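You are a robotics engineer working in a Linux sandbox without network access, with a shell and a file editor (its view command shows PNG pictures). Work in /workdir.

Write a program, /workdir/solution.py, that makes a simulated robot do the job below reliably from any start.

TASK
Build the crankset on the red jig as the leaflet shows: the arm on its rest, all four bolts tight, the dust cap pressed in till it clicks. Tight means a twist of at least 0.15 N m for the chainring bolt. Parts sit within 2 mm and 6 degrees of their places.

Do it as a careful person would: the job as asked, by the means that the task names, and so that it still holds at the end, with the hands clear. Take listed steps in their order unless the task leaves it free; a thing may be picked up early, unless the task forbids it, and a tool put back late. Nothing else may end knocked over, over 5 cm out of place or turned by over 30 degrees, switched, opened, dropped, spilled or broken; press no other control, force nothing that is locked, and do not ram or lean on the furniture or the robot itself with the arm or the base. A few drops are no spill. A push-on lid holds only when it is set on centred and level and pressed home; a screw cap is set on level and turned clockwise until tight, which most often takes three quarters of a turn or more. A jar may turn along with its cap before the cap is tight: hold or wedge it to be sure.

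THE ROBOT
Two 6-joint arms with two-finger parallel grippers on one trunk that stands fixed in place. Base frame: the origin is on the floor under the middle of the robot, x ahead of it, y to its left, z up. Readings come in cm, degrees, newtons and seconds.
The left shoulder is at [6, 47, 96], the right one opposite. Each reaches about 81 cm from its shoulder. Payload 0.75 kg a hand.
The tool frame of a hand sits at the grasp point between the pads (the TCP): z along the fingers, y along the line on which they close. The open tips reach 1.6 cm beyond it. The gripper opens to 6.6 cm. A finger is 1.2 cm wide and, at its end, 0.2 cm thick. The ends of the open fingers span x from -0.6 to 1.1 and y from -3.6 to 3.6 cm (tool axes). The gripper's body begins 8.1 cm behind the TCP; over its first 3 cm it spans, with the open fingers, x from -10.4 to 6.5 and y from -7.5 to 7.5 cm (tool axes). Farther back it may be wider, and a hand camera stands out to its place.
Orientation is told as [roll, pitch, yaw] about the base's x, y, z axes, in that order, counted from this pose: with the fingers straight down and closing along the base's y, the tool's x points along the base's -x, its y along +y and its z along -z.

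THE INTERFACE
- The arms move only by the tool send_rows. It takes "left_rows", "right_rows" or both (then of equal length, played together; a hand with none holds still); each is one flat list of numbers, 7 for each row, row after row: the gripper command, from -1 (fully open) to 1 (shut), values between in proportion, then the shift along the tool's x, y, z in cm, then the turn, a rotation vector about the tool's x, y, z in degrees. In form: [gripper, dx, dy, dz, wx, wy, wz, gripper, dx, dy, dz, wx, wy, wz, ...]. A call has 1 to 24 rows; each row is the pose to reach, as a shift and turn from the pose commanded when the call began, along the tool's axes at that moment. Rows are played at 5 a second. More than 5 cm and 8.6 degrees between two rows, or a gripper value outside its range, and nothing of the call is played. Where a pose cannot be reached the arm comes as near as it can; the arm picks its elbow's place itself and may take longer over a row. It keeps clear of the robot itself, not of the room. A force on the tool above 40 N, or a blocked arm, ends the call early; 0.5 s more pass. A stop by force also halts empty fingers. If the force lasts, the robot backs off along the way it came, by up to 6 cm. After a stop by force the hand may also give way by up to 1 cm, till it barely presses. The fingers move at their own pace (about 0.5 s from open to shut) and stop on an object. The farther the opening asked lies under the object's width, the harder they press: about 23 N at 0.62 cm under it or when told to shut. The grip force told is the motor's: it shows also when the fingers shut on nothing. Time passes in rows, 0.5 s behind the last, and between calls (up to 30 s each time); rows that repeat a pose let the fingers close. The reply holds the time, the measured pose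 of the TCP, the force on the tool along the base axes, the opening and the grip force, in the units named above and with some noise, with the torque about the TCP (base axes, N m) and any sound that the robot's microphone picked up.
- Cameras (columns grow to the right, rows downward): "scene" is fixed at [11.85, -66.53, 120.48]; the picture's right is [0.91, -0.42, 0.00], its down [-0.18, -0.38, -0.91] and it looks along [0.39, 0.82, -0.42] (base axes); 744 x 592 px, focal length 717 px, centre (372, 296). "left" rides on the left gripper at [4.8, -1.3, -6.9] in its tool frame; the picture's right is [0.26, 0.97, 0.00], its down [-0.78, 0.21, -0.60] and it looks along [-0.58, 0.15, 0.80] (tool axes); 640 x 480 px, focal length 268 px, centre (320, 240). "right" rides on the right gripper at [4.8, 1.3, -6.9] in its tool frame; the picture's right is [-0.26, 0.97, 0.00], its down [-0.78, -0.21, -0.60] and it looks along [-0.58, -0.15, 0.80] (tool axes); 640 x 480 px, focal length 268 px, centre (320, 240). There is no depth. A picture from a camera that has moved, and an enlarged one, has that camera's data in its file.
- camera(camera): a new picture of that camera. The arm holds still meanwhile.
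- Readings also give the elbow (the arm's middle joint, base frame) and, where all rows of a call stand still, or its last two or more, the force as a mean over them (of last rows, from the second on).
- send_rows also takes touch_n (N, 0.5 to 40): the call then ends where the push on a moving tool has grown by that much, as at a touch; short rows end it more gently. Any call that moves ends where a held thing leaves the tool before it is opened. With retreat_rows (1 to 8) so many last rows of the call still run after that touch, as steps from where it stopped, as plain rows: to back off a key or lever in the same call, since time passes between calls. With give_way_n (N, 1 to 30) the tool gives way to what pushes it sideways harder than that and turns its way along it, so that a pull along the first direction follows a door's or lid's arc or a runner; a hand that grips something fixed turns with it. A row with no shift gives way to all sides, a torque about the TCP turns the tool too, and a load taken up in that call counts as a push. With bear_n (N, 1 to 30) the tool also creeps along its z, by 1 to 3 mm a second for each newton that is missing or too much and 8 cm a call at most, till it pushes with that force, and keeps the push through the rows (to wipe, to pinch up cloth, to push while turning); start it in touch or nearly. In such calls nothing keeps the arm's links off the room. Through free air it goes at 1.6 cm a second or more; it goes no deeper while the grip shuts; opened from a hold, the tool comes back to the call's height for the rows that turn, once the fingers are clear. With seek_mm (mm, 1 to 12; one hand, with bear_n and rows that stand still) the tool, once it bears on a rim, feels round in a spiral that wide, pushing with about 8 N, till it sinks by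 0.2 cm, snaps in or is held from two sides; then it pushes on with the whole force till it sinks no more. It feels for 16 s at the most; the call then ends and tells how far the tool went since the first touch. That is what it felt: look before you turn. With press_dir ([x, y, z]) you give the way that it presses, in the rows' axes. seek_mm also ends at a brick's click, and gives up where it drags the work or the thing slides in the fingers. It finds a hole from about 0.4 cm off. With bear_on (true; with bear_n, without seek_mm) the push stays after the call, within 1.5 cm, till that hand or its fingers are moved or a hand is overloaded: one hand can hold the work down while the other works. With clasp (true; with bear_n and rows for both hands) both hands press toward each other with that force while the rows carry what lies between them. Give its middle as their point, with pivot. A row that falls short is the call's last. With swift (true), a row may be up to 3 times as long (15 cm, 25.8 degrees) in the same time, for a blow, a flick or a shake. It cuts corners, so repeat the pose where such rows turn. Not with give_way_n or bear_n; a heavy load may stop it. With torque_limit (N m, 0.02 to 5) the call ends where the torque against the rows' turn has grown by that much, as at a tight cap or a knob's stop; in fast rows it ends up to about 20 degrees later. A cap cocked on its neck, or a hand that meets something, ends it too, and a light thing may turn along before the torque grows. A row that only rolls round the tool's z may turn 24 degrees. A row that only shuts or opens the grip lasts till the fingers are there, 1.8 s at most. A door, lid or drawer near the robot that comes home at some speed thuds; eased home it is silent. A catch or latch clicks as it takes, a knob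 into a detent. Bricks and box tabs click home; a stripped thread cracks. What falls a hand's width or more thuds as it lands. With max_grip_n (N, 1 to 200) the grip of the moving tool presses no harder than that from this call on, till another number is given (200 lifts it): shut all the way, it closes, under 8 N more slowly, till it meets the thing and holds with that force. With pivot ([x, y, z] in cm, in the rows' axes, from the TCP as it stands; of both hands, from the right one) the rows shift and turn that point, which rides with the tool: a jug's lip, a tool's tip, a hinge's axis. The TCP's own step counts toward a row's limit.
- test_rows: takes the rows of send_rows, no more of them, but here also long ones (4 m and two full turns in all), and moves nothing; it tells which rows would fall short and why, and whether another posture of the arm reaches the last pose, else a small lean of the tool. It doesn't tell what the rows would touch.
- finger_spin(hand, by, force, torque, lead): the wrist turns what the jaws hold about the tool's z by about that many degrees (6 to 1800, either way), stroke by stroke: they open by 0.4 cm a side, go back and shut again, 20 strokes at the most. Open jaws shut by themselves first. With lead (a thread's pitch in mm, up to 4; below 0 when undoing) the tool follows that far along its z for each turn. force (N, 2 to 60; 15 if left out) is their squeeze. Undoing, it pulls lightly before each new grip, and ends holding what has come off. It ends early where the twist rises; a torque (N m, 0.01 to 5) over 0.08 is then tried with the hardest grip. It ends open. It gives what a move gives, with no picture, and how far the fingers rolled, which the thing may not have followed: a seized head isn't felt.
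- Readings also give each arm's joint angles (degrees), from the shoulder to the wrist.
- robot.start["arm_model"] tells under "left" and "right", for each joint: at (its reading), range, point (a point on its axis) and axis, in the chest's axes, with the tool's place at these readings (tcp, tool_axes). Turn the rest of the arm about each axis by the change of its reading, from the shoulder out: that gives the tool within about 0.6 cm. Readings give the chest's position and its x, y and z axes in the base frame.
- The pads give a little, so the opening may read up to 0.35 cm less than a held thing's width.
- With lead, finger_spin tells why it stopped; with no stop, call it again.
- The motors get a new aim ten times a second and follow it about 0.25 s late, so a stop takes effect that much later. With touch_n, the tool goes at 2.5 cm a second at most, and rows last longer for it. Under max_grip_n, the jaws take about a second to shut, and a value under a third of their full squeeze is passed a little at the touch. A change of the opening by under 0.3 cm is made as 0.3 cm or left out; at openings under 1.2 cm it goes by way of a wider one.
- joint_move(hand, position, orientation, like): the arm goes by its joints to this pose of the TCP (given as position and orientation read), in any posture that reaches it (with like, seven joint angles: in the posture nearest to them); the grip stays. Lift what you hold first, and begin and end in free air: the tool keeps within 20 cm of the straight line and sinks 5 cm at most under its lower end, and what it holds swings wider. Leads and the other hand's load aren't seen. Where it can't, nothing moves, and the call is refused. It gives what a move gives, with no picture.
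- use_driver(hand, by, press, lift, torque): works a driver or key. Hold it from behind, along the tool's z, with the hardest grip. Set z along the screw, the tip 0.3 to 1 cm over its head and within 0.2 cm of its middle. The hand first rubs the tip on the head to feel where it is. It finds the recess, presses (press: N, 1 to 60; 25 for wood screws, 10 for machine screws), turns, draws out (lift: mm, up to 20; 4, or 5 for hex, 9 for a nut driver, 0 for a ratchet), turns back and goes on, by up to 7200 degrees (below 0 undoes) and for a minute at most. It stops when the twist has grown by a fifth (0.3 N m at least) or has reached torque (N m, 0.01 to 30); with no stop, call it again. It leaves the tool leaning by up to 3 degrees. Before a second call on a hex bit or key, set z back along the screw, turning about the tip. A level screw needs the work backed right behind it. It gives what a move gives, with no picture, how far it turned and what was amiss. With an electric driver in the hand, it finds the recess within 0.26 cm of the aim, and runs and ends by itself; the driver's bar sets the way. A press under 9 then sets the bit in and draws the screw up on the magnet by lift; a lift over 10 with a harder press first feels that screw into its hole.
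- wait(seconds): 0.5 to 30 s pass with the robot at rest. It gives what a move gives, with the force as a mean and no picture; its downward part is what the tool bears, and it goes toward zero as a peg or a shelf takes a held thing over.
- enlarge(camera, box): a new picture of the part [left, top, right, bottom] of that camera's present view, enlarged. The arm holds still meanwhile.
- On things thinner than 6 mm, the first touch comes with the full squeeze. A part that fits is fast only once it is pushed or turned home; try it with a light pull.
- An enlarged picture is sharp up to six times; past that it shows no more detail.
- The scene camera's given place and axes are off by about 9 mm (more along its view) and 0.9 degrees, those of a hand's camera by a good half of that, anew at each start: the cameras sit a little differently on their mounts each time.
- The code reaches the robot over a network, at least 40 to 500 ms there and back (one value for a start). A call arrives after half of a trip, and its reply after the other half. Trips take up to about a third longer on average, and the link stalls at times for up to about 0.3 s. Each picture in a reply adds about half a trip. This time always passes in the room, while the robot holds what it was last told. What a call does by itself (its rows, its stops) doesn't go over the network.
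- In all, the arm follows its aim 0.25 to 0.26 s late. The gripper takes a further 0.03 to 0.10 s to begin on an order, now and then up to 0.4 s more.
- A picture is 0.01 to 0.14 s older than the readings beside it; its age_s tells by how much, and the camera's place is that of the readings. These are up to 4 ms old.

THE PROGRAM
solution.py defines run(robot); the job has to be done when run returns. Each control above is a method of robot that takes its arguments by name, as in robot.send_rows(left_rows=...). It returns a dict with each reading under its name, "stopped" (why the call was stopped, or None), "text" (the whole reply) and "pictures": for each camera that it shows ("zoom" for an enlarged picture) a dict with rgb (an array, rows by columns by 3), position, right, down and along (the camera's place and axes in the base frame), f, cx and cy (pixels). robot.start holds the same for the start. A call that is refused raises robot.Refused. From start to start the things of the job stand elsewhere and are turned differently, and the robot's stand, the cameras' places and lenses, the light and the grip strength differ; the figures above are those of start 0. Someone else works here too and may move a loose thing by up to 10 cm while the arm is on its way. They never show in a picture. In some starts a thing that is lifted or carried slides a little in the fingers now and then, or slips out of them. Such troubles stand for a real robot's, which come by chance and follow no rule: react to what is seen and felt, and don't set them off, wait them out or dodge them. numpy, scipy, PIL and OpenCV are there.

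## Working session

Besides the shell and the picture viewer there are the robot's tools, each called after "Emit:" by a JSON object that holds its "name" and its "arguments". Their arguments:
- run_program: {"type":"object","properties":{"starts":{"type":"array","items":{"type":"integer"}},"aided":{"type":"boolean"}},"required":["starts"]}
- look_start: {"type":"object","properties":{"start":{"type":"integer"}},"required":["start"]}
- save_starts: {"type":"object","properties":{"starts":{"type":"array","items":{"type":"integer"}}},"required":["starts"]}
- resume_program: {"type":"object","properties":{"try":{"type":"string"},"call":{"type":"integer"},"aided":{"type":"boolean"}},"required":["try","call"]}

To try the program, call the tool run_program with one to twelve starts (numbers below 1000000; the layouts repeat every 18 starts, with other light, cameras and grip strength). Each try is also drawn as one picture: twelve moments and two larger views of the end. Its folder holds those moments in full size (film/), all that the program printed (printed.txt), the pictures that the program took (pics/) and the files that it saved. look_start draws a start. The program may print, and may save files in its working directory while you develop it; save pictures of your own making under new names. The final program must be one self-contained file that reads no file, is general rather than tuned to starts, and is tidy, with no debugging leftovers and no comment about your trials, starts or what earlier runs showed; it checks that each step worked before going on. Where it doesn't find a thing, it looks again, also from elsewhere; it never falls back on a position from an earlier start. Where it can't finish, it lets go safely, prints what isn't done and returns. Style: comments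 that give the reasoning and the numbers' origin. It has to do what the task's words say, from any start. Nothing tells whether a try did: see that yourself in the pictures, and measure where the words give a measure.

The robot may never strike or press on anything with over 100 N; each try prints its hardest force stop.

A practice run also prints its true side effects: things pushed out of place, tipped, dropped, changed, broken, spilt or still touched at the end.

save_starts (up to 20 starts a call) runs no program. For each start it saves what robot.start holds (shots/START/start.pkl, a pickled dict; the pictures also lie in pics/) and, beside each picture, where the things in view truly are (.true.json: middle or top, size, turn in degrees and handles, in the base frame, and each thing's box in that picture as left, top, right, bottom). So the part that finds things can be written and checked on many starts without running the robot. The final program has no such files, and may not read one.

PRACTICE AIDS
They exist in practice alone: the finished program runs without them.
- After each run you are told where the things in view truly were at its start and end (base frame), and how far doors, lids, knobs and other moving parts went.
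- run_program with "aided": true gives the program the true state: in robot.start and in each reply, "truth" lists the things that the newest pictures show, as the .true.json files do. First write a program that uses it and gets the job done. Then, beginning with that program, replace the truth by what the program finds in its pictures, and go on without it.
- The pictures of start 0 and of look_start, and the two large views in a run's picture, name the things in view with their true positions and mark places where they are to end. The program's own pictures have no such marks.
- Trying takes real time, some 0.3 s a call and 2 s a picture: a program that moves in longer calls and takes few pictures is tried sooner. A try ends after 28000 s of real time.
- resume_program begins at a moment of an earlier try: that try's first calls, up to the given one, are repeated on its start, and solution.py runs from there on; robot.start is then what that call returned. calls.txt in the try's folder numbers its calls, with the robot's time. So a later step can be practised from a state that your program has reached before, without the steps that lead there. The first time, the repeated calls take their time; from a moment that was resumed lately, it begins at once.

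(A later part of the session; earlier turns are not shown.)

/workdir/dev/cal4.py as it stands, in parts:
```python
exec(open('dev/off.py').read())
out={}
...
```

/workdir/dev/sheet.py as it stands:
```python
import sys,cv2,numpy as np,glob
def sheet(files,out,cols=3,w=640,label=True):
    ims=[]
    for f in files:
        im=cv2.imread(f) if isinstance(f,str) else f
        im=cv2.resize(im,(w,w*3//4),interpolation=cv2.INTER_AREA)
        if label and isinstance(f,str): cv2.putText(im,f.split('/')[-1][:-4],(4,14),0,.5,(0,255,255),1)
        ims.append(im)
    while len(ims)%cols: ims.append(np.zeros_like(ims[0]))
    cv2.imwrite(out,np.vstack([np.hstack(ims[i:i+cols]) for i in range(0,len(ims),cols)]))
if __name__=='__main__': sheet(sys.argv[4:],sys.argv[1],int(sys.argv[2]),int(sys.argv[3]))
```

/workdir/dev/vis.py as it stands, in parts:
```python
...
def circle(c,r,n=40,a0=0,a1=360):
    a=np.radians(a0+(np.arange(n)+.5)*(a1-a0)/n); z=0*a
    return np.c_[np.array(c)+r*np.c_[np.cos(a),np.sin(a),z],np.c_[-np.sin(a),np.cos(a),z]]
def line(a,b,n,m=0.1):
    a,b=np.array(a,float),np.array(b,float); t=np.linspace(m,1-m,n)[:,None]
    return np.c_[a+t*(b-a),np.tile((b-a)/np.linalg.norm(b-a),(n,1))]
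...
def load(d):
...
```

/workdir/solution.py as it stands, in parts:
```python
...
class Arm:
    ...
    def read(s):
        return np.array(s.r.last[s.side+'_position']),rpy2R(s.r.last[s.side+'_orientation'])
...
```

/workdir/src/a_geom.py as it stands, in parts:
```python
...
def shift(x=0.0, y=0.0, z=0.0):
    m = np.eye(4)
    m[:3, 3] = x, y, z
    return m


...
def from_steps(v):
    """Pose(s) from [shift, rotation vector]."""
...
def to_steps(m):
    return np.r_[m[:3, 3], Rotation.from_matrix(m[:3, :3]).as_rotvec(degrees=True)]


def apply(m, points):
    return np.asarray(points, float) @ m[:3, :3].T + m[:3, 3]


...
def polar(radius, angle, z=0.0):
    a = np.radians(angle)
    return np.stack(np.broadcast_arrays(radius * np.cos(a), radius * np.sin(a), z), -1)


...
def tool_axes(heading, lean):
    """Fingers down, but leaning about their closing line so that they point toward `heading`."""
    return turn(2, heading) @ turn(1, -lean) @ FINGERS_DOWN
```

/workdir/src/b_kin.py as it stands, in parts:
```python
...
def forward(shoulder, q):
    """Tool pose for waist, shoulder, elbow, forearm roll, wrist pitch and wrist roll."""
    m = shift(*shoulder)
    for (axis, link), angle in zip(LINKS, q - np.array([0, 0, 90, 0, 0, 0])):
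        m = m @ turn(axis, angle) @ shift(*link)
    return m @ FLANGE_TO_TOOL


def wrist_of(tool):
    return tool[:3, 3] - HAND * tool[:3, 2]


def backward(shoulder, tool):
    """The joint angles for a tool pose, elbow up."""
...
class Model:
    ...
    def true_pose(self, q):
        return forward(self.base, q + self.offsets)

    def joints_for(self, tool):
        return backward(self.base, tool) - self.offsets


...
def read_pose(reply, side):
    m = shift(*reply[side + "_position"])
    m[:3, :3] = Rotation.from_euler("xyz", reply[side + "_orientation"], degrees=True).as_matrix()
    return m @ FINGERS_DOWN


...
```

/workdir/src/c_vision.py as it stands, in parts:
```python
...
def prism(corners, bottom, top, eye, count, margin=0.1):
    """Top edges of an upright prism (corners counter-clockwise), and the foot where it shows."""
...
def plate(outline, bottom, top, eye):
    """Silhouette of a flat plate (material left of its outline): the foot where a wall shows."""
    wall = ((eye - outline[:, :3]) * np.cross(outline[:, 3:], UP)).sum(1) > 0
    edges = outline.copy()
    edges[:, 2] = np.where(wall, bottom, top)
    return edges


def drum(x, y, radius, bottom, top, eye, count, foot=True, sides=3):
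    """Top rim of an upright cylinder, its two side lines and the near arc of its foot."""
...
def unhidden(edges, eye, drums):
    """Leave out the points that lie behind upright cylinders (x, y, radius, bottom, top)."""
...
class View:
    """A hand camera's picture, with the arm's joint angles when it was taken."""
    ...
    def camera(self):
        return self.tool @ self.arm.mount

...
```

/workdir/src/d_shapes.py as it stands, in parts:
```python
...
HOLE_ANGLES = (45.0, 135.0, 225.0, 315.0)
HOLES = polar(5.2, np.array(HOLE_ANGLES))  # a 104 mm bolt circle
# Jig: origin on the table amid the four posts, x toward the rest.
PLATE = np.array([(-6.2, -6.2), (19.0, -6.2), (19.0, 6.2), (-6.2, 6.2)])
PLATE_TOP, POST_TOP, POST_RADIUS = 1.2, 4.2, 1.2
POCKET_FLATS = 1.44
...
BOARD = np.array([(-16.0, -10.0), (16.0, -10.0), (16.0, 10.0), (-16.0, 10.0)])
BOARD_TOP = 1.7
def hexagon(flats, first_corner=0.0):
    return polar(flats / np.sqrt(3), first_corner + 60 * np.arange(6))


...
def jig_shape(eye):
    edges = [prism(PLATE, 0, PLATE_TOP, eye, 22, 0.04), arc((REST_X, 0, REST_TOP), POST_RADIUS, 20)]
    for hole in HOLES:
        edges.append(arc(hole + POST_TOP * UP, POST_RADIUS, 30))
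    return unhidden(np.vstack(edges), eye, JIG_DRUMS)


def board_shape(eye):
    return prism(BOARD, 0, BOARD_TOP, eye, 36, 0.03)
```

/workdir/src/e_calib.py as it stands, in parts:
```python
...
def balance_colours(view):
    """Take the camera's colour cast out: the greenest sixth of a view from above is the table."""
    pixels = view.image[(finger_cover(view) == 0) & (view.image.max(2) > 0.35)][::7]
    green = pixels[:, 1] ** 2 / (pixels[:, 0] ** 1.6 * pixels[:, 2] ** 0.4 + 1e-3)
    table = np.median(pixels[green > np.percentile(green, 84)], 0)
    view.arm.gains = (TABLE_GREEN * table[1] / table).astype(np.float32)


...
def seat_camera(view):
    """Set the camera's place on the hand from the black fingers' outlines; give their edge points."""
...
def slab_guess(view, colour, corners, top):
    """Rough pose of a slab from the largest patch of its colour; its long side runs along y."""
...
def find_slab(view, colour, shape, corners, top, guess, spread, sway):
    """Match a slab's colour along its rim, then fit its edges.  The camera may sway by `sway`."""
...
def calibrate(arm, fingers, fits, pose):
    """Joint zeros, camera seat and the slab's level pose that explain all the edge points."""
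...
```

View /tmp/a.png

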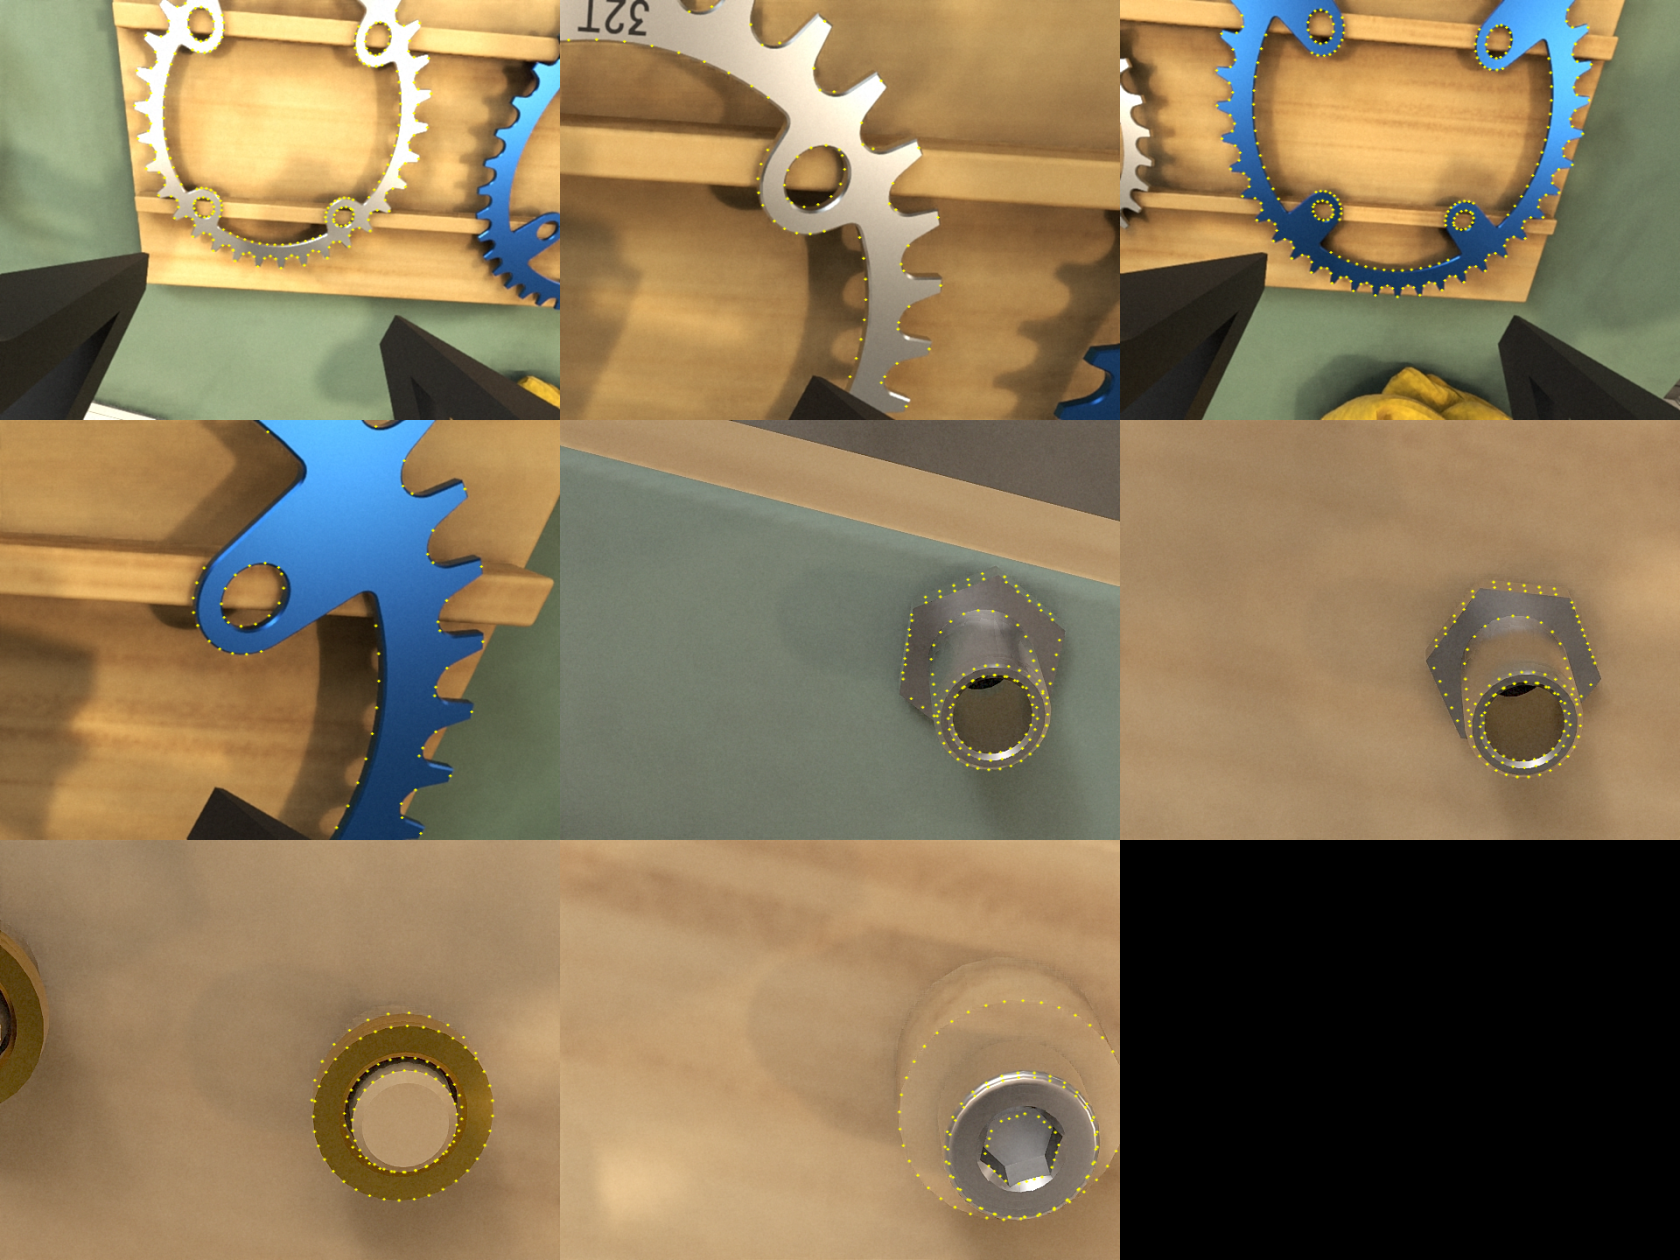

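```bash
cd /workdir
python3 - <<'EOF'
s=open('src/d_shapes.py').read()
s=s.replace('''PLATE = np.array([(-6.2, -6.2), (19.0, -6.2), (19.0, 6.2), (-6.2, 6.2)])
PLATE_TOP, POST_TOP, POST_RADIUS = 1.2, 4.2, 1.2''','''PLATE = np.array([(-6.18, -6.18), (18.98, -6.18), (18.98, 6.18), (-6.18, 6.18)])
PLATE_TOP, POST_TOP, POST_RADIUS = 1.16, 4.2, 1.205''')
s=s.replace("prism(PLATE, 0, PLATE_TOP","prism(PLATE, 0.2, PLATE_TOP").replace("prism(BOARD, 0, BOARD_TOP","prism(BOARD, 0.25, BOARD_TOP")
s+='''NUT_FLATS, FLANGE, NUT_HEIGHT, BARREL, BORE = 1.4, 0.2, 1.7, 0.472, 0.353
SPACER_RADIUS, SPACER_BORE, SPACER_HEIGHT = 0.78, 0.515, 0.4
BOLT_LENGTH, HEAD_RADIUS = 1.9, 0.622
RING_THICKNESS = 0.3


def nut_shape(eye):
    edges = [prism(hexagon(NUT_FLATS), 0, FLANGE, eye, 6, 0.15),
             drum(0, 0, BARREL, FLANGE, NUT_HEIGHT, eye, 30, sides=5),
             arc((0, 0, NUT_HEIGHT - 0.04), BORE + 0.01, 24)]
    return unhidden(np.vstack(edges), eye, [(0, 0, BARREL - 0.01, FLANGE, NUT_HEIGHT - 0.1)])


def spacer_shape(eye):
    return np.vstack([drum(0, 0, SPACER_RADIUS, 0, SPACER_HEIGHT, eye, 42, sides=0),
                      arc((0, 0, SPACER_HEIGHT), SPACER_BORE, 24)])


def post_shape(eye):
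    return np.vstack([arc((0, 0, 0), POST_RADIUS, 48),
                      prism(hexagon(POCKET_FLATS, 30), 0, 0, np.zeros(3), 6, 0.15)])


class Ring:
    """A chainring: origin in the middle of its underside, holes at 45 degrees to the axes."""

    def __init__(self, name, teeth, inner, pitch, tip):
        self.name, self.inner, self.tip = name, inner, tip
        outline = []
        for hole, a in zip(HOLES, HOLE_ANGLES):
            outline += [arc(hole, 0.545, 14, 360, 0), arc(hole, 0.93, 10, a + 105, a + 255),
                        arc((0, 0, 0), inner, 14, a + 76, a + 14)]
        for a in np.arange(teeth) * 360 / teeth:
            outline += [arc(polar(pitch, a), 0.408, 3, a + 255, a + 105),
                        arc((0, 0, 0), tip, 1, a, a + 360 / teeth)]
        self.outline = np.vstack(outline)

    def shape(self, eye):
        return plate(self.outline, 0, RING_THICKNESS, eye)


SMALL_RING = Ring("small chainring", 32, 5.5, 6.45, 6.74)
LARGE_RING = Ring("large chainring", 40, 6.8, 8.06, 8.35)


'''
open('src/d_shapes.py','w').write(s)
EOF
cat > src/f_arm.py <<'EOF'
# ---------------------------------------------------------------------------------------------
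# Moving.  Each soft joint stops short of its command by an angle that depends on the way it
# last ran (friction), so commands lead the wanted angle by that much; the leads are learned.
# ---------------------------------------------------------------------------------------------

FULL_STRETCH = 60.3  # of 60.6 from shoulder to wrist
EASY_STRETCH = 58.6
SHUT = 0.0


class Arm(Model):
    def __init__(self, robot, side):
        super().__init__(side)
        self.robot = robot
        self.bias, self.opening = np.zeros(3), 6.6
        self.sag = np.array([0.0, -0.5, 0.2, 0.0, -0.1, 0.0])
        self.play = np.array([0.1, 0.7, 0.4, 0.25, 0.17, 0.22])
        self.take(robot.start)
        self.aim = self.reading

    def take(self, reply):
        self.reply = reply
        self.reading = read_pose(reply, self.side)
        self.width = reply[self.side + "_width"]
        self.q = backward(self.shoulder, shift(*self.bias) @ self.reading)

    @property
    def tool(self):
        return self.true_pose(self.q)

    def stretch(self, tool):
        return norm(wrist_of(tool) - self.base)

    def view_from(self, picture):
        """A picture's data tell the hand's pose without the readings' small steady error."""
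        view = View(self, picture)
        error = forward(self.shoulder, view.q)[:3, 3] - self.reading[:3, 3] - self.bias
        self.bias = self.bias + (0.15 if self.bias.any() else 1) * error.clip(-0.1, 0.1)
        self.q = view.q
        return view

    def look(self):
        view = self.view_from(self.robot.camera(camera=self.side)["pictures"][self.side])
        self.lens = view.f, view.centre
        return view

    def zoom(self, points, most=6.0):
        """An enlarged picture that just holds these points."""
        f, centre = self.lens
        p = apply(inv(self.tool @ self.mount), np.reshape(points, (-1, 3)))
        u = centre + f * p[:, :2] / np.maximum(p[:, 2:], 1.0)
        size = np.array([640, 480])
        half = size * np.clip((np.ptp(u, axis=0) / size).max(), 1 / most, 1) / 2
        middle = np.clip((u.min(0) + u.max(0)) / 2, half, size - half)
        box = [int(round(x)) for x in (*(middle - half), *(middle + half))]
        return self.view_from(self.robot.enlarge(camera=self.side, box=box)["pictures"]["zoom"])

    def anchor(self, tool=None):
        """Rows count from a command that is never told; an absolute move makes it known."""
        aim = forward(self.shoulder, (self.q if tool is None else self.joints_for(tool)) + self.sag)
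        angles = Rotation.from_matrix((aim @ FINGERS_DOWN)[:3, :3]).as_euler("xyz", degrees=True)
        self.take(self.robot.joint_move(hand=self.side, position=aim[:3, 3].tolist(),
                                        orientation=angles.tolist(),
                                        like=list(self.reply[self.side + "_joint angles"])))
        self.aim = aim

    def send(self, aims, openings=None, **options):
        """Play commanded poses, one to a row, in as few calls as there can be."""
        openings = [self.opening] * len(aims) if openings is None else openings
        for first in range(0, len(aims), 24):
            rows = [[float(np.clip(1 - opening / 3.3, -1, 1)), *to_steps(inv(self.aim) @ aim)]
                    for aim, opening in zip(aims[first:first + 24], openings[first:first + 24])]
            reply = self.robot.send_rows(**{self.side + "_rows": np.ravel(rows).tolist()}, **options)
            self.take(reply)
            self.aim, self.opening = aims[first + len(rows) - 1], openings[first + len(rows) - 1]
            if reply["stopped"]:
                self.aim = forward(self.shoulder, self.q + self.sag)
                return reply["stopped"]
        return None

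    def between(self, start, end, pace):
        """Poses from start to end, `pace` cm or 2.4 times as many degrees apart at most."""
        move = end[:3, 3] - start[:3, 3]
        spin = to_steps(inv(start) @ end)[3:]
        count = max(norm(move) / pace, norm(spin) / min(7.4, 2.4 * pace))
        # The last steps are short, so that the lagging arm cuts no corner and does not overshoot.
        times = np.arange(1, np.ceil(count) + 1) / max(np.ceil(count), 1) if count > 1 else [1.0]
        if norm(move) > 1.5 and pace > 1:
            times = np.r_[times[:-1], 1 - 0.4 / len(times), 1 - 0.12 / len(times), 1]
        poses = [shift(*(t * move)) @ start @ from_steps(np.r_[0, 0, 0, t * spin]) for t in times]
        for i, pose in enumerate(poses):
            out = wrist_of(pose) - self.base
            poses[i] = shift(*(out * min(0, FULL_STRETCH / norm(out) - 1))) @ pose
        return poses

    def route(self, targets, pace):
        poses, here = [], self.tool
        for target in targets:
            qa, qb = self.joints_for(here), self.joints_for(target)
            if abs(qa[5] - qb[5]) > 140:  # the short way round might pass the wrist's stop
                middle = self.true_pose((qa + qb) / 2)
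                middle[:3, 3] = (here[:3, 3] + target[:3, 3]) / 2
                poses, here = poses + self.between(here, middle, pace), middle
            poses, here = poses + self.between(here, target, pace), target
        return poses

    def commands(self, poses):
        """Commands that lead each joint by its friction, and the way in which each ran last."""
        aims, turning_point, way = [], self.q.copy(), np.zeros(6)
        for pose in poses:
            q = self.joints_for(pose)
            step = q - turning_point
            runs = (np.abs(step) > STILL) | (step * way > 0)
            way = np.where(runs, np.sign(step), way)
            turning_point = np.where(runs, q, turning_point)
            aims.append(forward(self.shoulder, q + self.sag + way * self.play))
        return aims, way

    def go(self, *targets, pace=3.4, opening=None, free=True, rest=True, **options):
        """Straight lines through the targets.  In free air the joints' leads are learned anew."""
        before, poses = self.q, self.route(targets, pace)
        aims, way = self.commands(poses + poses[-1:] * HOLD)
        wanted = self.joints_for(poses[-1])
        if rest:  # a command amid the friction band keeps the joints from creeping on
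            aims.append(forward(self.shoulder, wanted + self.sag))
        self.opening = self.opening if opening is None else opening
        stopped = self.send(aims, **options)
        if free and not stopped:
            self.learn(wanted, way, before)
        return stopped

    def learn(self, wanted, way, before):
        self.sag = self.sag + GAIN * np.clip(wanted - self.q, -1, 1)


STILL = np.array([0.006, 0.008, 0.012, 0.03, 0.02, 0.06])
HOLD = 1
GAIN = 0.0

EOF
cat > dev/log.py <<'EOF'

import pickle, time
np.set_printoptions(precision=2,suppress=True,linewidth=170)
class Log:
    def __init__(s,robot):
        s.r=robot; s.log=[('start',{}, dict(robot.start))]; s.start=robot.start; s.Refused=robot.Refused; s.last=robot.start; s.notes=[]; s.truth=robot.start.get('truth')
    def __getattr__(s,n):
        f=getattr(s.r,n)
        def g(**k):
            r=f(**k); s.log.append((n,k,r))
            if 'left_position' in r: s.last=r
            if r.get('truth'): s.truth=r['truth']
            return r
        return g
    def things(s,name): return [t for t in s.truth if t['name']==name]
    def save(s):
        pickle.dump(s.log,open('log.pkl','wb')); pickle.dump(s.notes,open('notes.pkl','wb'))
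EOF
cat > dev/e3.py <<'EOF'
def run(robot):
    robot=Log(robot)
    try:
        L=Arm(robot,'left'); v=L.view_from(robot.start['pictures']['left']); L.lens=v.f,v.centre
        fg=seat_camera(v); balance_colours(v); J=slab_guess(v,redness,PLATE,PLATE_TOP); J,_=calibrate(L,fg,[find_slab(v,redness,jig_shape,PLATE,PLATE_TOP,J,4,2.5)],J)
        L.anchor()
        d=J[:3,3]-L.base; h=np.degrees(np.arctan2(d[1],d[0]))
        for lean in range(0,60,2):
            P=shift(*apply(J,(0,0,10)))@tool_axes(h,lean)
            if L.stretch(P)<57.5: break
        print('lean',lean)
        def rec(tag,target,**k):
            q0=L.q.copy(); L.go(target,**k); robot.notes.append((tag,q0,L.joints_for(target),backward(L.shoulder,L.aim),L.q.copy(),L.sag.copy(),L.play.copy(),L.reply['time'],L.reply['left_contact_force']))
        rec('big',P,rest=False); L.look()
        rng=np.random.default_rng(1)
        global HOLD
        for tag,hold,rest in(('a',1,False),('b',1,True),('c',3,True)):
            HOLD=hold
            for i in range(16):
                s=(.05,.15,.4,1.2)[i%4]
                rec(tag,shift(*(rng.normal(size=3)*s).clip(-1.5,1.5))@P@from_steps(np.r_[0,0,0,rng.normal(size=3)*s*.7]),rest=rest,pace=.5)
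            q0=L.q.copy(); L.take(robot.wait(seconds=4)); print(tag,'creep',L.q-q0)
        HOLD=1
        for i in range(4):
            rec('far',shift(-6,rng.normal()*8,5)@P,rest=True); rec('back',P,rest=True); rec('down',shift(0,0,-1)@P,rest=True,pace=.3); rec('down',shift(0,0,-2)@P,rest=True,pace=.3)
    finally: robot.save()
EOF
cat > dev/mk.sh <<'EOF'
#!/bin/bash
cd /workdir; cat src/[a-y]_*.py dev/log.py "$@" > solution.py; python3 -m py_compile solution.py
EOF
chmod +x dev/mk.sh; dev/mk.sh dev/e3.py
```

```text
(no output)
```

Emit:
{"name": "run_program", "arguments": {"starts": [0,7,8]}}

```text
start 0: the program ran to its end; ended at 146 s after 70 calls; force stops 0; side effects: none; picture: runs/006_start0/film.png
truly, at the start (base frame, cm): small chainring middle [57.9, 48.0, 77.0], turned -82.0 degrees; large chainring middle [55.3, 66.2, 77.0], turned -82.0 degrees; crank middle [56.0, -9.6, 77.8], turned -88.0 degrees; sleeve nut middle [44.2, -19.3, 76.5], turned -52.0 degrees; chainring spacer middle [47.8, -11.6, 76.9], turned -88.0 degrees; sleeve nut middle [37.9, -16.3, 74.8], turned -145.0 degrees; chainring spacer middle [48.0, -15.6, 76.9], turned -88.0 degrees; sleeve nut middle [38.6, -6.7, 74.8], turned -4.0 degrees; chainring spacer middle [48.1, -19.6, 76.9], turned -88.0 degrees; sleeve nut middle [43.6, -29.1, 76.5], turned 33.0 degrees; chainring spacer middle [48.2, -23.6, 76.9], turned -88.0 degrees; dust cap middle [46.2, 18.7, 74.6], turned 4.0 degrees; chainring bolt middle [43.3, 0.2, 76.9], turned -88.0 degrees; chainring bolt middle [43.4, -3.8, 76.9], turned -88.0 degrees; chainring bolt middle [47.4, 0.4, 76.9], turned -88.0 degrees; chainring bolt middle [47.6, -3.6, 76.9], turned -88.0 degrees
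truly, at the end (base frame, cm): small chainring middle [57.9, 48.0, 77.0], turned -82.0 degrees; large chainring middle [55.3, 66.2, 77.0], turned -82.0 degrees; crank middle [56.0, -9.6, 77.8], turned -88.0 degrees; sleeve nut middle [44.2, -19.3, 76.5], turned -52.0 degrees; chainring spacer middle [47.8, -11.6, 76.9], turned -88.0 degrees; sleeve nut middle [37.9, -16.3, 74.8], turned -145.0 degrees; chainring spacer middle [48.0, -15.6, 76.9], turned -88.0 degrees; sleeve nut middle [38.6, -6.7, 74.8], turned -4.0 degrees; chainring spacer middle [48.1, -19.6, 76.9], turned -88.0 degrees; sleeve nut middle [43.6, -29.1, 76.5], turned 33.0 degrees; chainring spacer middle [48.2, -23.6, 76.9], turned -88.0 degrees; dust cap middle [46.2, 18.7, 74.6], turned 4.0 degrees; chainring bolt middle [43.3, 0.2, 76.9], turned -88.0 degrees; chainring bolt middle [43.4, -3.8, 76.9], turned -88.0 degrees; chainring bolt middle [47.4, 0.4, 76.9], turned -88.0 degrees; chainring bolt middle [47.6, -3.6, 76.9], turned -88.0 degrees
lean 0
a creep [ 0.03  0.02 -0.05 -0.   -0.06 -0.07]
b creep [-0.01 -0.09 -0.01  0.    0.1  -0.02]
c creep [-0.04 -0.06  0.02  0.1   0.04 -0.07]

start 7: the program ran to its end; ended at 128 s after 70 calls; force stops 0; side effects: none; picture: runs/006_start7/film.png
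truly, at the start (base frame, cm): small chainring middle [49.2, 38.6, 77.0], turned -78.0 degrees; large chainring middle [45.4, 56.6, 77.0], turned -78.0 degrees; crank middle [47.1, -17.8, 77.8], turned -90.0 degrees; sleeve nut middle [36.8, -0.5, 74.8], turned -82.0 degrees; chainring spacer middle [38.9, -19.5, 76.9], turned -90.0 degrees; sleeve nut middle [47.2, -31.7, 76.5], turned -130.0 degrees; chainring spacer middle [38.9, -23.5, 76.9], turned -90.0 degrees; sleeve nut middle [30.9, -39.3, 74.8], turned -85.0 degrees; chainring spacer middle [38.9, -27.5, 76.9], turned -90.0 degrees; sleeve nut middle [32.6, -2.9, 74.8], turned 142.0 degrees; chainring spacer middle [38.9, -31.5, 76.9], turned -90.0 degrees; dust cap middle [29.7, -12.2, 74.6], turned 45.0 degrees; chainring bolt middle [34.7, -7.5, 76.9], turned -90.0 degrees; chainring bolt middle [34.7, -11.5, 76.9], turned -90.0 degrees; chainring bolt middle [38.9, -7.5, 76.9], turned -90.0 degrees; chainring bolt middle [38.9, -11.5, 76.9], turned -90.0 degrees
truly, at the end (base frame, cm): small chainring middle [49.2, 38.6, 77.0], turned -78.0 degrees; large chainring middle [45.4, 56.6, 77.0], turned -78.0 degrees; crank middle [47.1, -17.8, 77.8], turned -90.0 degrees; sleeve nut middle [36.8, -0.5, 74.8], turned -82.0 degrees; chainring spacer middle [38.9, -19.5, 76.9], turned -90.0 degrees; sleeve nut middle [47.2, -31.7, 76.5], turned -130.0 degrees; chainring spacer middle [38.9, -23.5, 76.9], turned -90.0 degrees; sleeve nut middle [30.9, -39.3, 74.8], turned -85.0 degrees; chainring spacer middle [38.9, -27.5, 76.9], turned -90.0 degrees; sleeve nut middle [32.6, -2.9, 74.8], turned 142.0 degrees; chainring spacer middle [38.9, -31.5, 76.9], turned -90.0 degrees; dust cap middle [29.7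, -12.2, 74.6], turned 45.0 degrees; chainring bolt middle [34.7, -7.5, 76.9], turned -90.0 degrees; chainring bolt middle [34.7, -11.5, 76.9], turned -90.0 degrees; chainring bolt middle [38.9, -7.5, 76.9], turned -90.0 degrees; chainring bolt middle [38.9, -11.5, 76.9], turned -90.0 degrees
lean 0
a creep [ 0.02  0.09 -0.19 -0.    0.1   0.03]
b creep [ 0.01 -0.08  0.02 -0.   -0.04  0.  ]
c creep [ 0.01 -0.07  0.06  0.    0.    0.01]

start 8: the program ran to its end; ended at 160 s after 70 calls; force stops 0; side effects: none; picture: runs/006_start8/film.png
truly, at the start (base frame, cm): small chainring middle [64.2, 31.3, 77.0], turned -87.0 degrees; large chainring middle [63.2, 49.6, 77.0], turned -87.0 degrees; crank middle [62.1, -22.7, 77.8], turned -90.0 degrees; chainring spacer middle [53.9, -24.5, 76.9], turned -90.0 degrees; sleeve nut middle [44.7, -25.7, 74.8], turned 95.0 degrees; chainring spacer middle [53.9, -28.5, 76.9], turned -90.0 degrees; sleeve nut middle [59.6, -43.6, 74.8], turned -26.0 degrees; chainring spacer middle [53.9, -32.5, 76.9], turned -90.0 degrees; sleeve nut middle [69.6, -23.7, 74.8], turned 44.0 degrees; chainring spacer middle [53.9, -36.5, 76.9], turned -90.0 degrees; dust cap middle [48.1, 0.1, 74.6], turned 60.0 degrees; chainring bolt middle [49.7, -12.5, 76.9], turned -90.0 degrees; chainring bolt middle [49.7, -16.5, 76.9], turned -90.0 degrees; chainring bolt middle [53.9, -12.5, 76.9], turned -90.0 degrees; chainring bolt middle [53.9, -16.5, 76.9], turned -90.0 degrees; crank board middle [57.5, -26.5, 77.1], turned -90.0 degrees
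truly, at the end (base frame, cm): small chainring middle [64.2, 31.3, 77.0], turned -87.0 degrees; large chainring middle [63.2, 49.6, 77.0], turned -87.0 degrees; crank middle [62.1, -22.7, 77.8], turned -90.0 degrees; chainring spacer middle [53.9, -24.5, 76.9], turned -90.0 degrees; sleeve nut middle [44.7, -25.7, 74.8], turned 95.0 degrees; chainring spacer middle [53.9, -28.5, 76.9], turned -90.0 degrees; sleeve nut middle [59.6, -43.6, 74.8], turned -26.0 degrees; chainring spacer middle [53.9, -32.5, 76.9], turned -90.0 degrees; sleeve nut middle [69.6, -23.7, 74.8], turned 44.0 degrees; chainring spacer middle [53.9, -36.5, 76.9], turned -90.0 degrees; dust cap middle [48.1, 0.1, 74.6], turned 60.0 degrees; chainring bolt middle [49.7, -12.5, 76.9], turned -90.0 degrees; chainring bolt middle [49.7, -16.5, 76.9], turned -90.0 degrees; chainring bolt middle [53.9, -12.5, 76.9], turned -90.0 degrees; chainring bolt middle [53.9, -16.5, 76.9], turned -90.0 degrees; crank jig middle [63.0, 5.0, 77.2], turned -90.0 degrees
lean 30
a creep [-0.    0.05 -0.11  0.06 -0.05 -0.13]
b creep [-0.01 -0.07 -0.12  0.01  0.09 -0.02]
c creep [-0.01 -0.13  0.02  0.02  0.31 -0.04]
```

```bash
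cd /workdir; cat > /tmp/t.py <<'EOF'
exec(open('dev/off.py').read())
import matplotlib; matplotlib.use('Agg'); import matplotlib.pyplot as plt
fig,ax=plt.subplots(3,6,figsize=(19,9))
for r,k in enumerate((0,7,8)):
    N=pickle.load(open(f'runs/006_start{k}/notes.pkl','rb')); print(k,N[0][2],np.diff([n[7] for n in N]).mean())
    for j in range(6):
        for tag,c in zip(('big','a','b','c','far','back','down'),'krgbmcy'):
            M=[n for n in N if n[0]==tag]; d=np.array([n[2][j]-n[1][j] for n in M]); e=np.array([n[4][j]-n[2][j] for n in M])
            ax[r,j].plot(np.sign(d)*np.abs(d)**.5 if tag in'abcdown' else np.sign(d)*2.5,e,'.'+c)
        ax[r,j].grid(); ax[r,j].set_xlim(-2.7,2.7)
plt.tight_layout(); plt.savefig('/tmp/a.png',dpi=85)
EOF
python3 /tmp/t.py
```

```text
Traceback (most recent call last):
  File "/tmp/t.py", line 2, in <module>
    import matplotlib; matplotlib.use('Agg'); import matplotlib.pyplot as plt
    ^^^^^^^^^^^^^^^^^
ModuleNotFoundError: No module named 'matplotlib'
```

View /tmp/a.png

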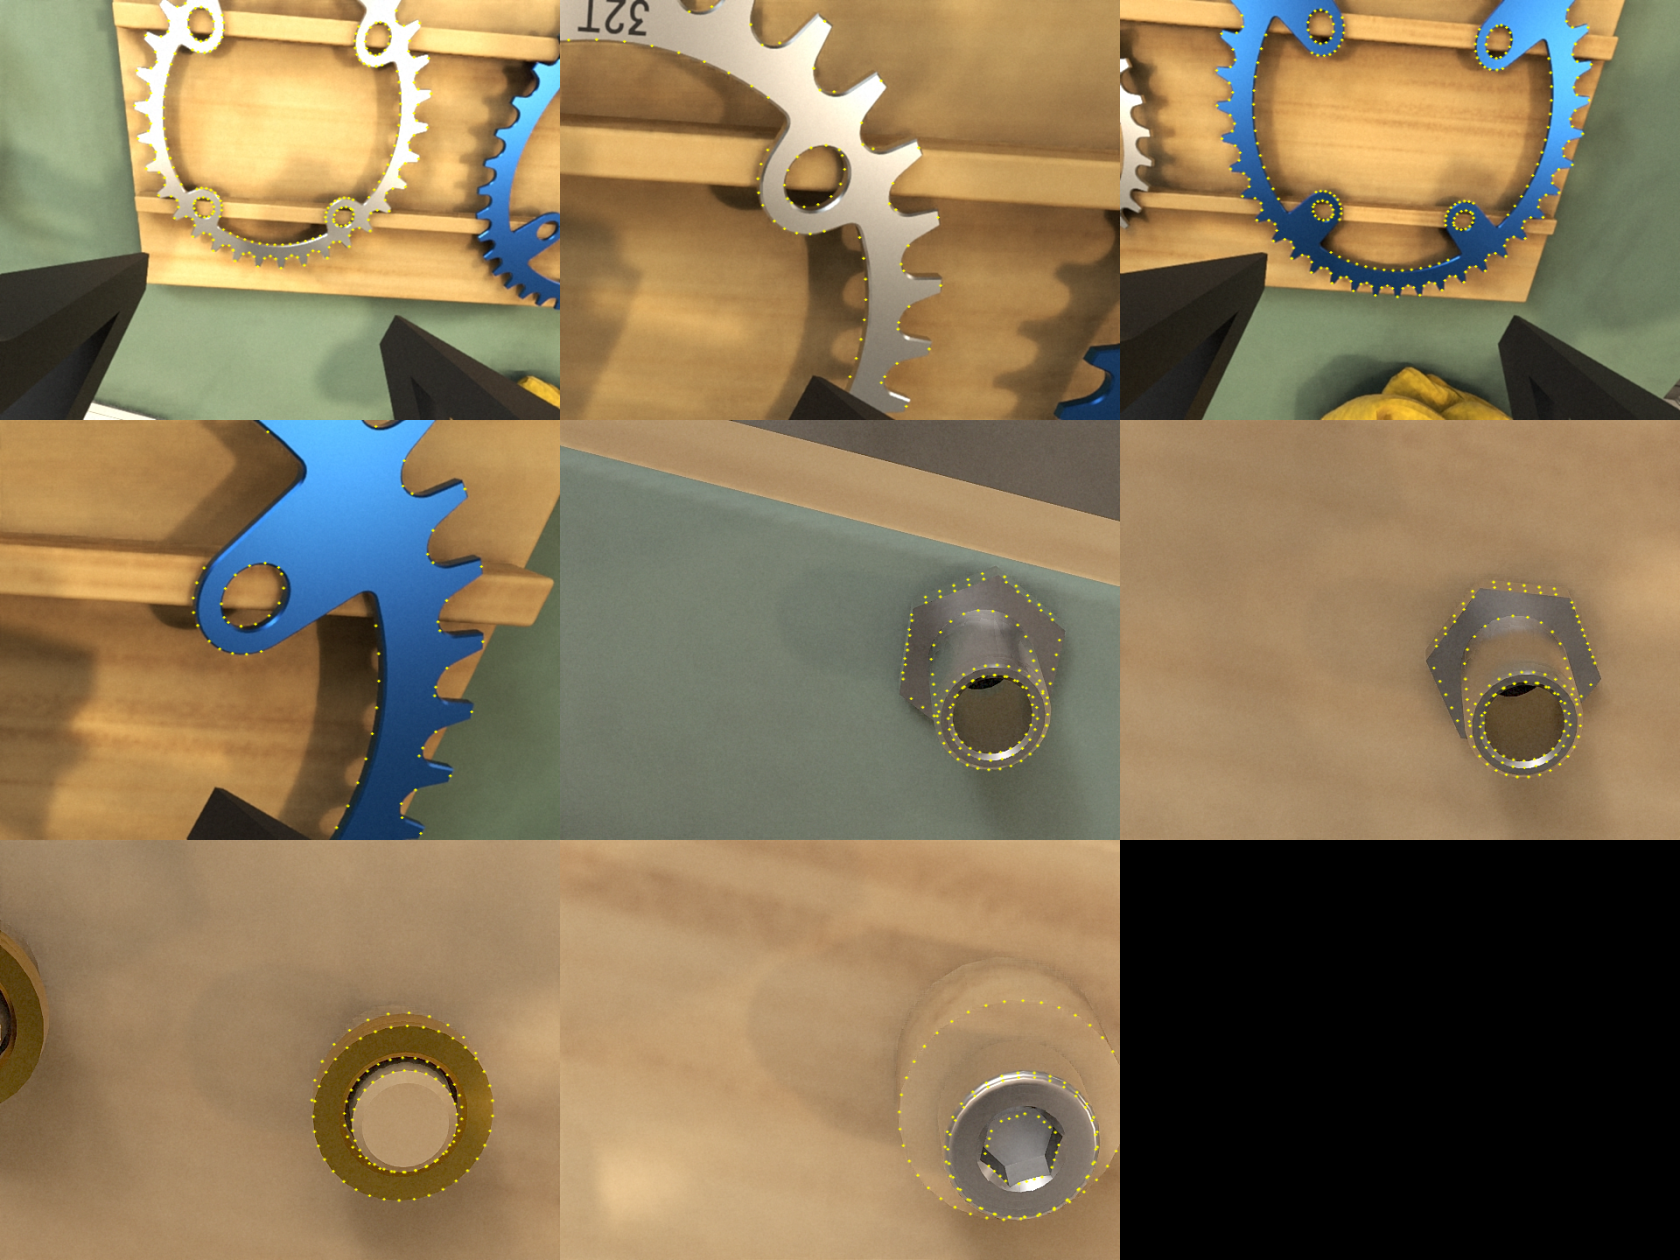

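```bash
cd /workdir; rm -f /tmp/a.png; cat >> dev/off.py <<'EOF'
COL=dict(k=(0,0,0),r=(0,0,255),g=(0,160,0),b=(255,0,0),m=(255,0,255),c=(200,200,0),y=(0,180,220))
def plot(series,xl,yl,w=260,h=240,step=None,title='',line=False):
    im=np.full((h,w,3),255,'u1'); f=lambda x,y:(int((x-xl[0])/(xl[1]-xl[0])*w),int((yl[1]-y)/(yl[1]-yl[0])*h))
    step=step or (yl[1]-yl[0])/8
    for y in np.arange(np.ceil(yl[0]/step)*step,yl[1],step):
        cv2.line(im,f(xl[0],y),f(xl[1],y),(120,)*3 if abs(y)<1e-9 else (220,)*3); cv2.putText(im,'%g'%round(y,3),f(xl[0],y),0,.33,(0,0,0))
    cv2.line(im,f(0,yl[0]),f(0,yl[1]),(120,)*3); cv2.rectangle(im,(0,0),(w-1,h-1),(0,0,0)); cv2.putText(im,title,(40,12),0,.4,(0,0,0))
    for X,Y,c in series:
        P=[f(x,np.clip(y,*yl)) for x,y in zip(X,Y)]
        for p in P: cv2.circle(im,p,2,COL[c],-1)
        if line: cv2.polylines(im,[np.array(P)],False,COL[c])
    return im
EOF
cat > /tmp/t.py <<'EOF'
exec(open('dev/off.py').read())
R=[]
for r,k in enumerate((0,7,8)):
    N=pickle.load(open(f'runs/006_start{k}/notes.pkl','rb')); print(k,N[0][2],np.diff([n[7] for n in N]).mean()); row=[]
    for j in range(6):
        S=[]
        for tag,c in zip(('big','a','b','c','far','back','down'),'krgbmcy'):
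            M=[n for n in N if n[0]==tag]; d=np.array([n[2][j]-n[1][j] for n in M]); e=np.array([n[4][j]-n[2][j] for n in M])
            S.append((np.sign(d)*np.abs(d)**.5 if tag in('a','b','c','down') else np.sign(d)*2.4,e,c))
        row.append(plot(S,(-2.7,2.7),(-.8,.8),step=.2))
    R.append(np.hstack(row))
cv2.imwrite('/tmp/a.png',np.vstack(R))
EOF
python3 /tmp/t.py
```

```text
0 [-20.03  48.03  56.66  -0.91  75.65   0.01] 2.2015624999999996
7 [-37.    40.17  71.48   4.38  68.79  -0.07] 1.9421875
8 [-29.84  54.45  49.51  -2.55  47.05   0.04] 2.4109375
```

View /tmp/a.png

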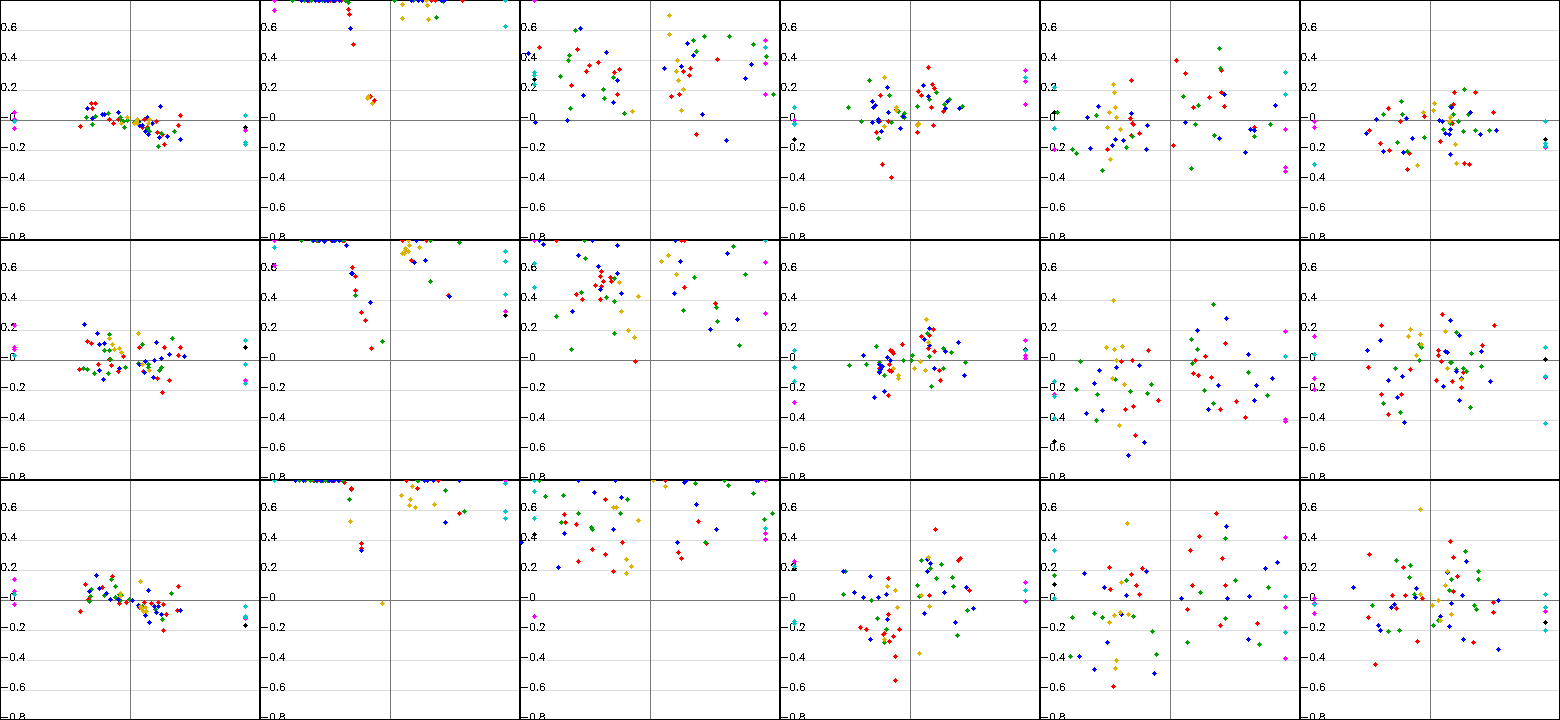

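```bash
cd /workdir; cat > /tmp/t.py <<'EOF'
exec(open('dev/off.py').read())
sh=np.array([6,47,96.])
N=pickle.load(open(f'runs/006_start0/notes.pkl','rb'))
for n in N[:14]+N[33:43]+N[49:57]:
    print(n[0].ljust(4),'d',n[2]-n[1],'err',n[4]-n[2],'xyz mm',(forward(sh,n[4])-forward(sh,n[2]))[:3,3]*10)
log=pickle.load(open(f'runs/006_start0/log.pkl','rb')); print(log[1][1],log[1][2]['text'][:420])
EOF
python3 /tmp/t.py
```

```text
big  d [ 30.3   39.81 -19.19  -0.96 -21.27  50.23] err [-0.05  0.94  0.27 -0.13  0.05 -0.13] xyz mm [ -3.61   0.37 -10.33]
a    d [ 0.07 -0.86 -0.45  0.21  0.1   0.05] err [-0.05  0.95  0.17  0.24  0.31 -0.14] xyz mm [-3.61  1.66 -9.9 ]
a    d [ 0.09 -1.27  0.38 -0.32 -0.56  0.24] err [ 0.    1.32  0.17 -0.3  -0.03  0.11] xyz mm [ -3.74   0.3  -13.48]
a    d [-0.18 -1.52  0.7   0.16 -0.63 -0.38] err [ 0.    1.31  0.34  0.35 -0.1  -0.01] xyz mm [ -3.59   2.61 -14.22]
a    d [-0.62 -1.8   0.2   0.06  1.13  0.21] err [ 0.08  1.33  0.16  0.16  0.18 -0.02] xyz mm [ -3.62   2.73 -13.34]
a    d [ 0.5  -0.57 -1.58 -0.38 -0.6  -0.18] err [-0.16  0.5   0.37  0.16 -0.02 -0.22] xyz mm [-2.98  0.01 -6.65]
a    d [ 0.34  0.75 -2.66 -0.4   1.12  0.52] err [-0.09  0.93  0.23 -0.01  0.33 -0.29] xyz mm [ -4.31   0.65 -10.08]
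a    d [-0.65 -2.2   1.97  0.2  -1.66 -0.75] err [ 0.11  1.29  0.4   0.08 -0.2   0.08] xyz mm [ -3.35   2.73 -14.4 ]
a    d [-0.51 -0.11 -2.29 -0.14  1.28 -0.69] err [ 0.11  0.13  0.47 -0.38  0.09 -0.21] xyz mm [-2.72  0.77 -3.56]
a    d [ 1.03 -1.01  0.95  0.49 -0.63  1.73] err [-0.03  0.97 -0.1   0.06  0.26  0.05] xyz mm [-2.43  0.73 -8.79]
a    d [-0.12 -0.76 -0.53 -0.08  0.01 -0.21] err [-0.02  0.74  0.32  0.07 -0.17 -0.33] xyz mm [-2.35  0.88 -8.7 ]
a    d [ 0.14 -0.71  0.69  0.25 -0.67  0.26] err [-0.05  0.7   0.29 -0.03  0.01  0.18] xyz mm [-3.05  0.47 -8.19]
a    d [ 1.11  0.9  -1.16 -0.49  0.24  0.89] err [ 0.03  0.88  0.38 -0.09  0.08  0.18] xyz mm [ -4.11   1.39 -10.27]
a    d [-1.05 -2.9   0.49  0.26  0.02 -1.06] err [-0.04  1.54  0.32  0.21  0.4  -0.16] xyz mm [ -5.93   2.49 -16.36]
c    d [ 0.03  0.34 -6.4   0.07  4.82 -1.23] err [-0.01  0.88  0.44  0.23  0.1   0.01] xyz mm [ -3.91   2.12 -10.65]
c    d [ 0.1  -1.09 -0.58 -0.5   0.1   0.18] err [-0.08  1.07  0.11  0.09 -0.02 -0.06] xyz mm [ -2.76   0.57 -10.89]
c    d [ 0.21 -1.64  2.52 -0.42 -2.2   0.17] err [-0.02  1.67 -0.14 -0.01  0.09 -0.23] xyz mm [ -3.36   0.95 -15.29]
c    d [-0.77  1.14 -5.68  1.05  3.08 -1.72] err [ 0.08  1.03 -0.01  0.07 -0.07 -0.09] xyz mm [ -1.51   1.63 -10.04]
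c    d [ 0.61 -3.37  3.96 -0.56 -1.44  1.9 ] err [-0.11  1.26  0.28  0.08 -0.17 -0.07] xyz mm [ -3.62   0.47 -13.47]
c    d [ 0.07 -1.36  0.09 -0.02 -0.21  0.04] err [-0.04  1.28  0.35  0.02 -0.04 -0.  ] xyz mm [ -4.25   1.27 -14.03]
c    d [-0.32 -2.15  0.82 -0.19 -0.24 -0.93] err [ 0.04  1.22  0.43  0.05 -0.2  -0.21] xyz mm [ -3.65   1.93 -13.78]
c    d [ 1.09  1.27 -1.92 -0.62 -1.27  1.12] err [-0.13  1.01  0.16  0.12 -0.13 -0.1 ] xyz mm [ -2.93   0.16 -10.56]
c    d [-0.61 -2.41 -0.47  0.61  2.49  0.07] err [ 0.01  1.14  0.27  0.12 -0.22 -0.01] xyz mm [ -2.68   1.56 -12.33]
c    d [ 0.04 -1.83  1.17 -0.22 -0.63  0.1 ] err [-0.04  1.41  0.04  0.22  0.04 -0.09] xyz mm [ -3.13   1.53 -13.7 ]
far  d [-13.8   -4.56  -6.08   0.36   8.99 -13.13] err [-0.06  1.08  0.91  0.33 -0.32 -0.01] xyz mm [ -3.29   2.84 -15.04]
back d [13.23  2.59  1.93 -0.33 -6.2  13.18] err [-0.15  0.63  0.49 -0.03 -0.06 -0.16] xyz mm [-3.84 -0.23 -8.43]
down d [ 0.15  0.07  0.17  0.03 -1.29  0.16] err [-0.02  0.68  0.7  -0.03  0.08 -0.01] xyz mm [-5.14  1.55 -9.93]
down d [ 0.02  0.07 -0.14  0.03 -1.39  0.01] err [-0.02  0.77  0.05 -0.03  0.24  0.11] xyz mm [-2.95  0.73 -7.63]
far  d [ -4.24 -16.35  14.78   0.03   0.51  -4.37] err [ 0.    1.21  0.17  0.25 -0.06 -0.05] xyz mm [ -1.67   1.72 -11.44]
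back d [  4.26  12.94 -16.22  -0.25   1.96   4.31] err [-0.16  0.82  0.32 -0.03  0.32 -0.18] xyz mm [-4.74 -0.03 -9.43]
down d [ 0.16 -0.13  0.34  0.03 -1.66  0.18] err [ 0.    0.11  0.4  -0.03 -0.05  0.02] xyz mm [-1.94  0.65 -3.03]
down d [-0.    0.64  0.16  0.03 -1.25 -0.02] err [ 0.02  0.67  0.57 -0.03  0.02  0.05] xyz mm [-4.35  1.63 -9.23]
{'hand': 'left', 'position': [31.270324730277668, 16.506328044333834, 108.31350492457115], 'orientation': [0.3978043347532216, 0.28758288926848485, -0.1701610193199186], 'like': [50.4, 8.2, 0.0, 75.5, 0.0, 97.2, 50.2]} time: 1.2
left_position: [31.31, 16.47, 108.02]
left_orientation: [0.8, 0.6, -0.1]
left_contact_force: [2.5, -2.9, 5.8]
left_ft_torque: [0.03, 0.18, -0.03]
left_width: 6.6
left_grip_force: 0.0
left_joint angles: [50.4, 8.2, 0.0, 75.8, 0.0, 97.0, 50.2]
left_elbow: [12.53, 39.2, 124.81]
right_position: [32.69, -13.1, 105.21]
right_orientation: [-0.7, 0.7, 0.3]
right_contact_force: [-2.8, -3.1, -3.1]
right_ft_torque: [0
```

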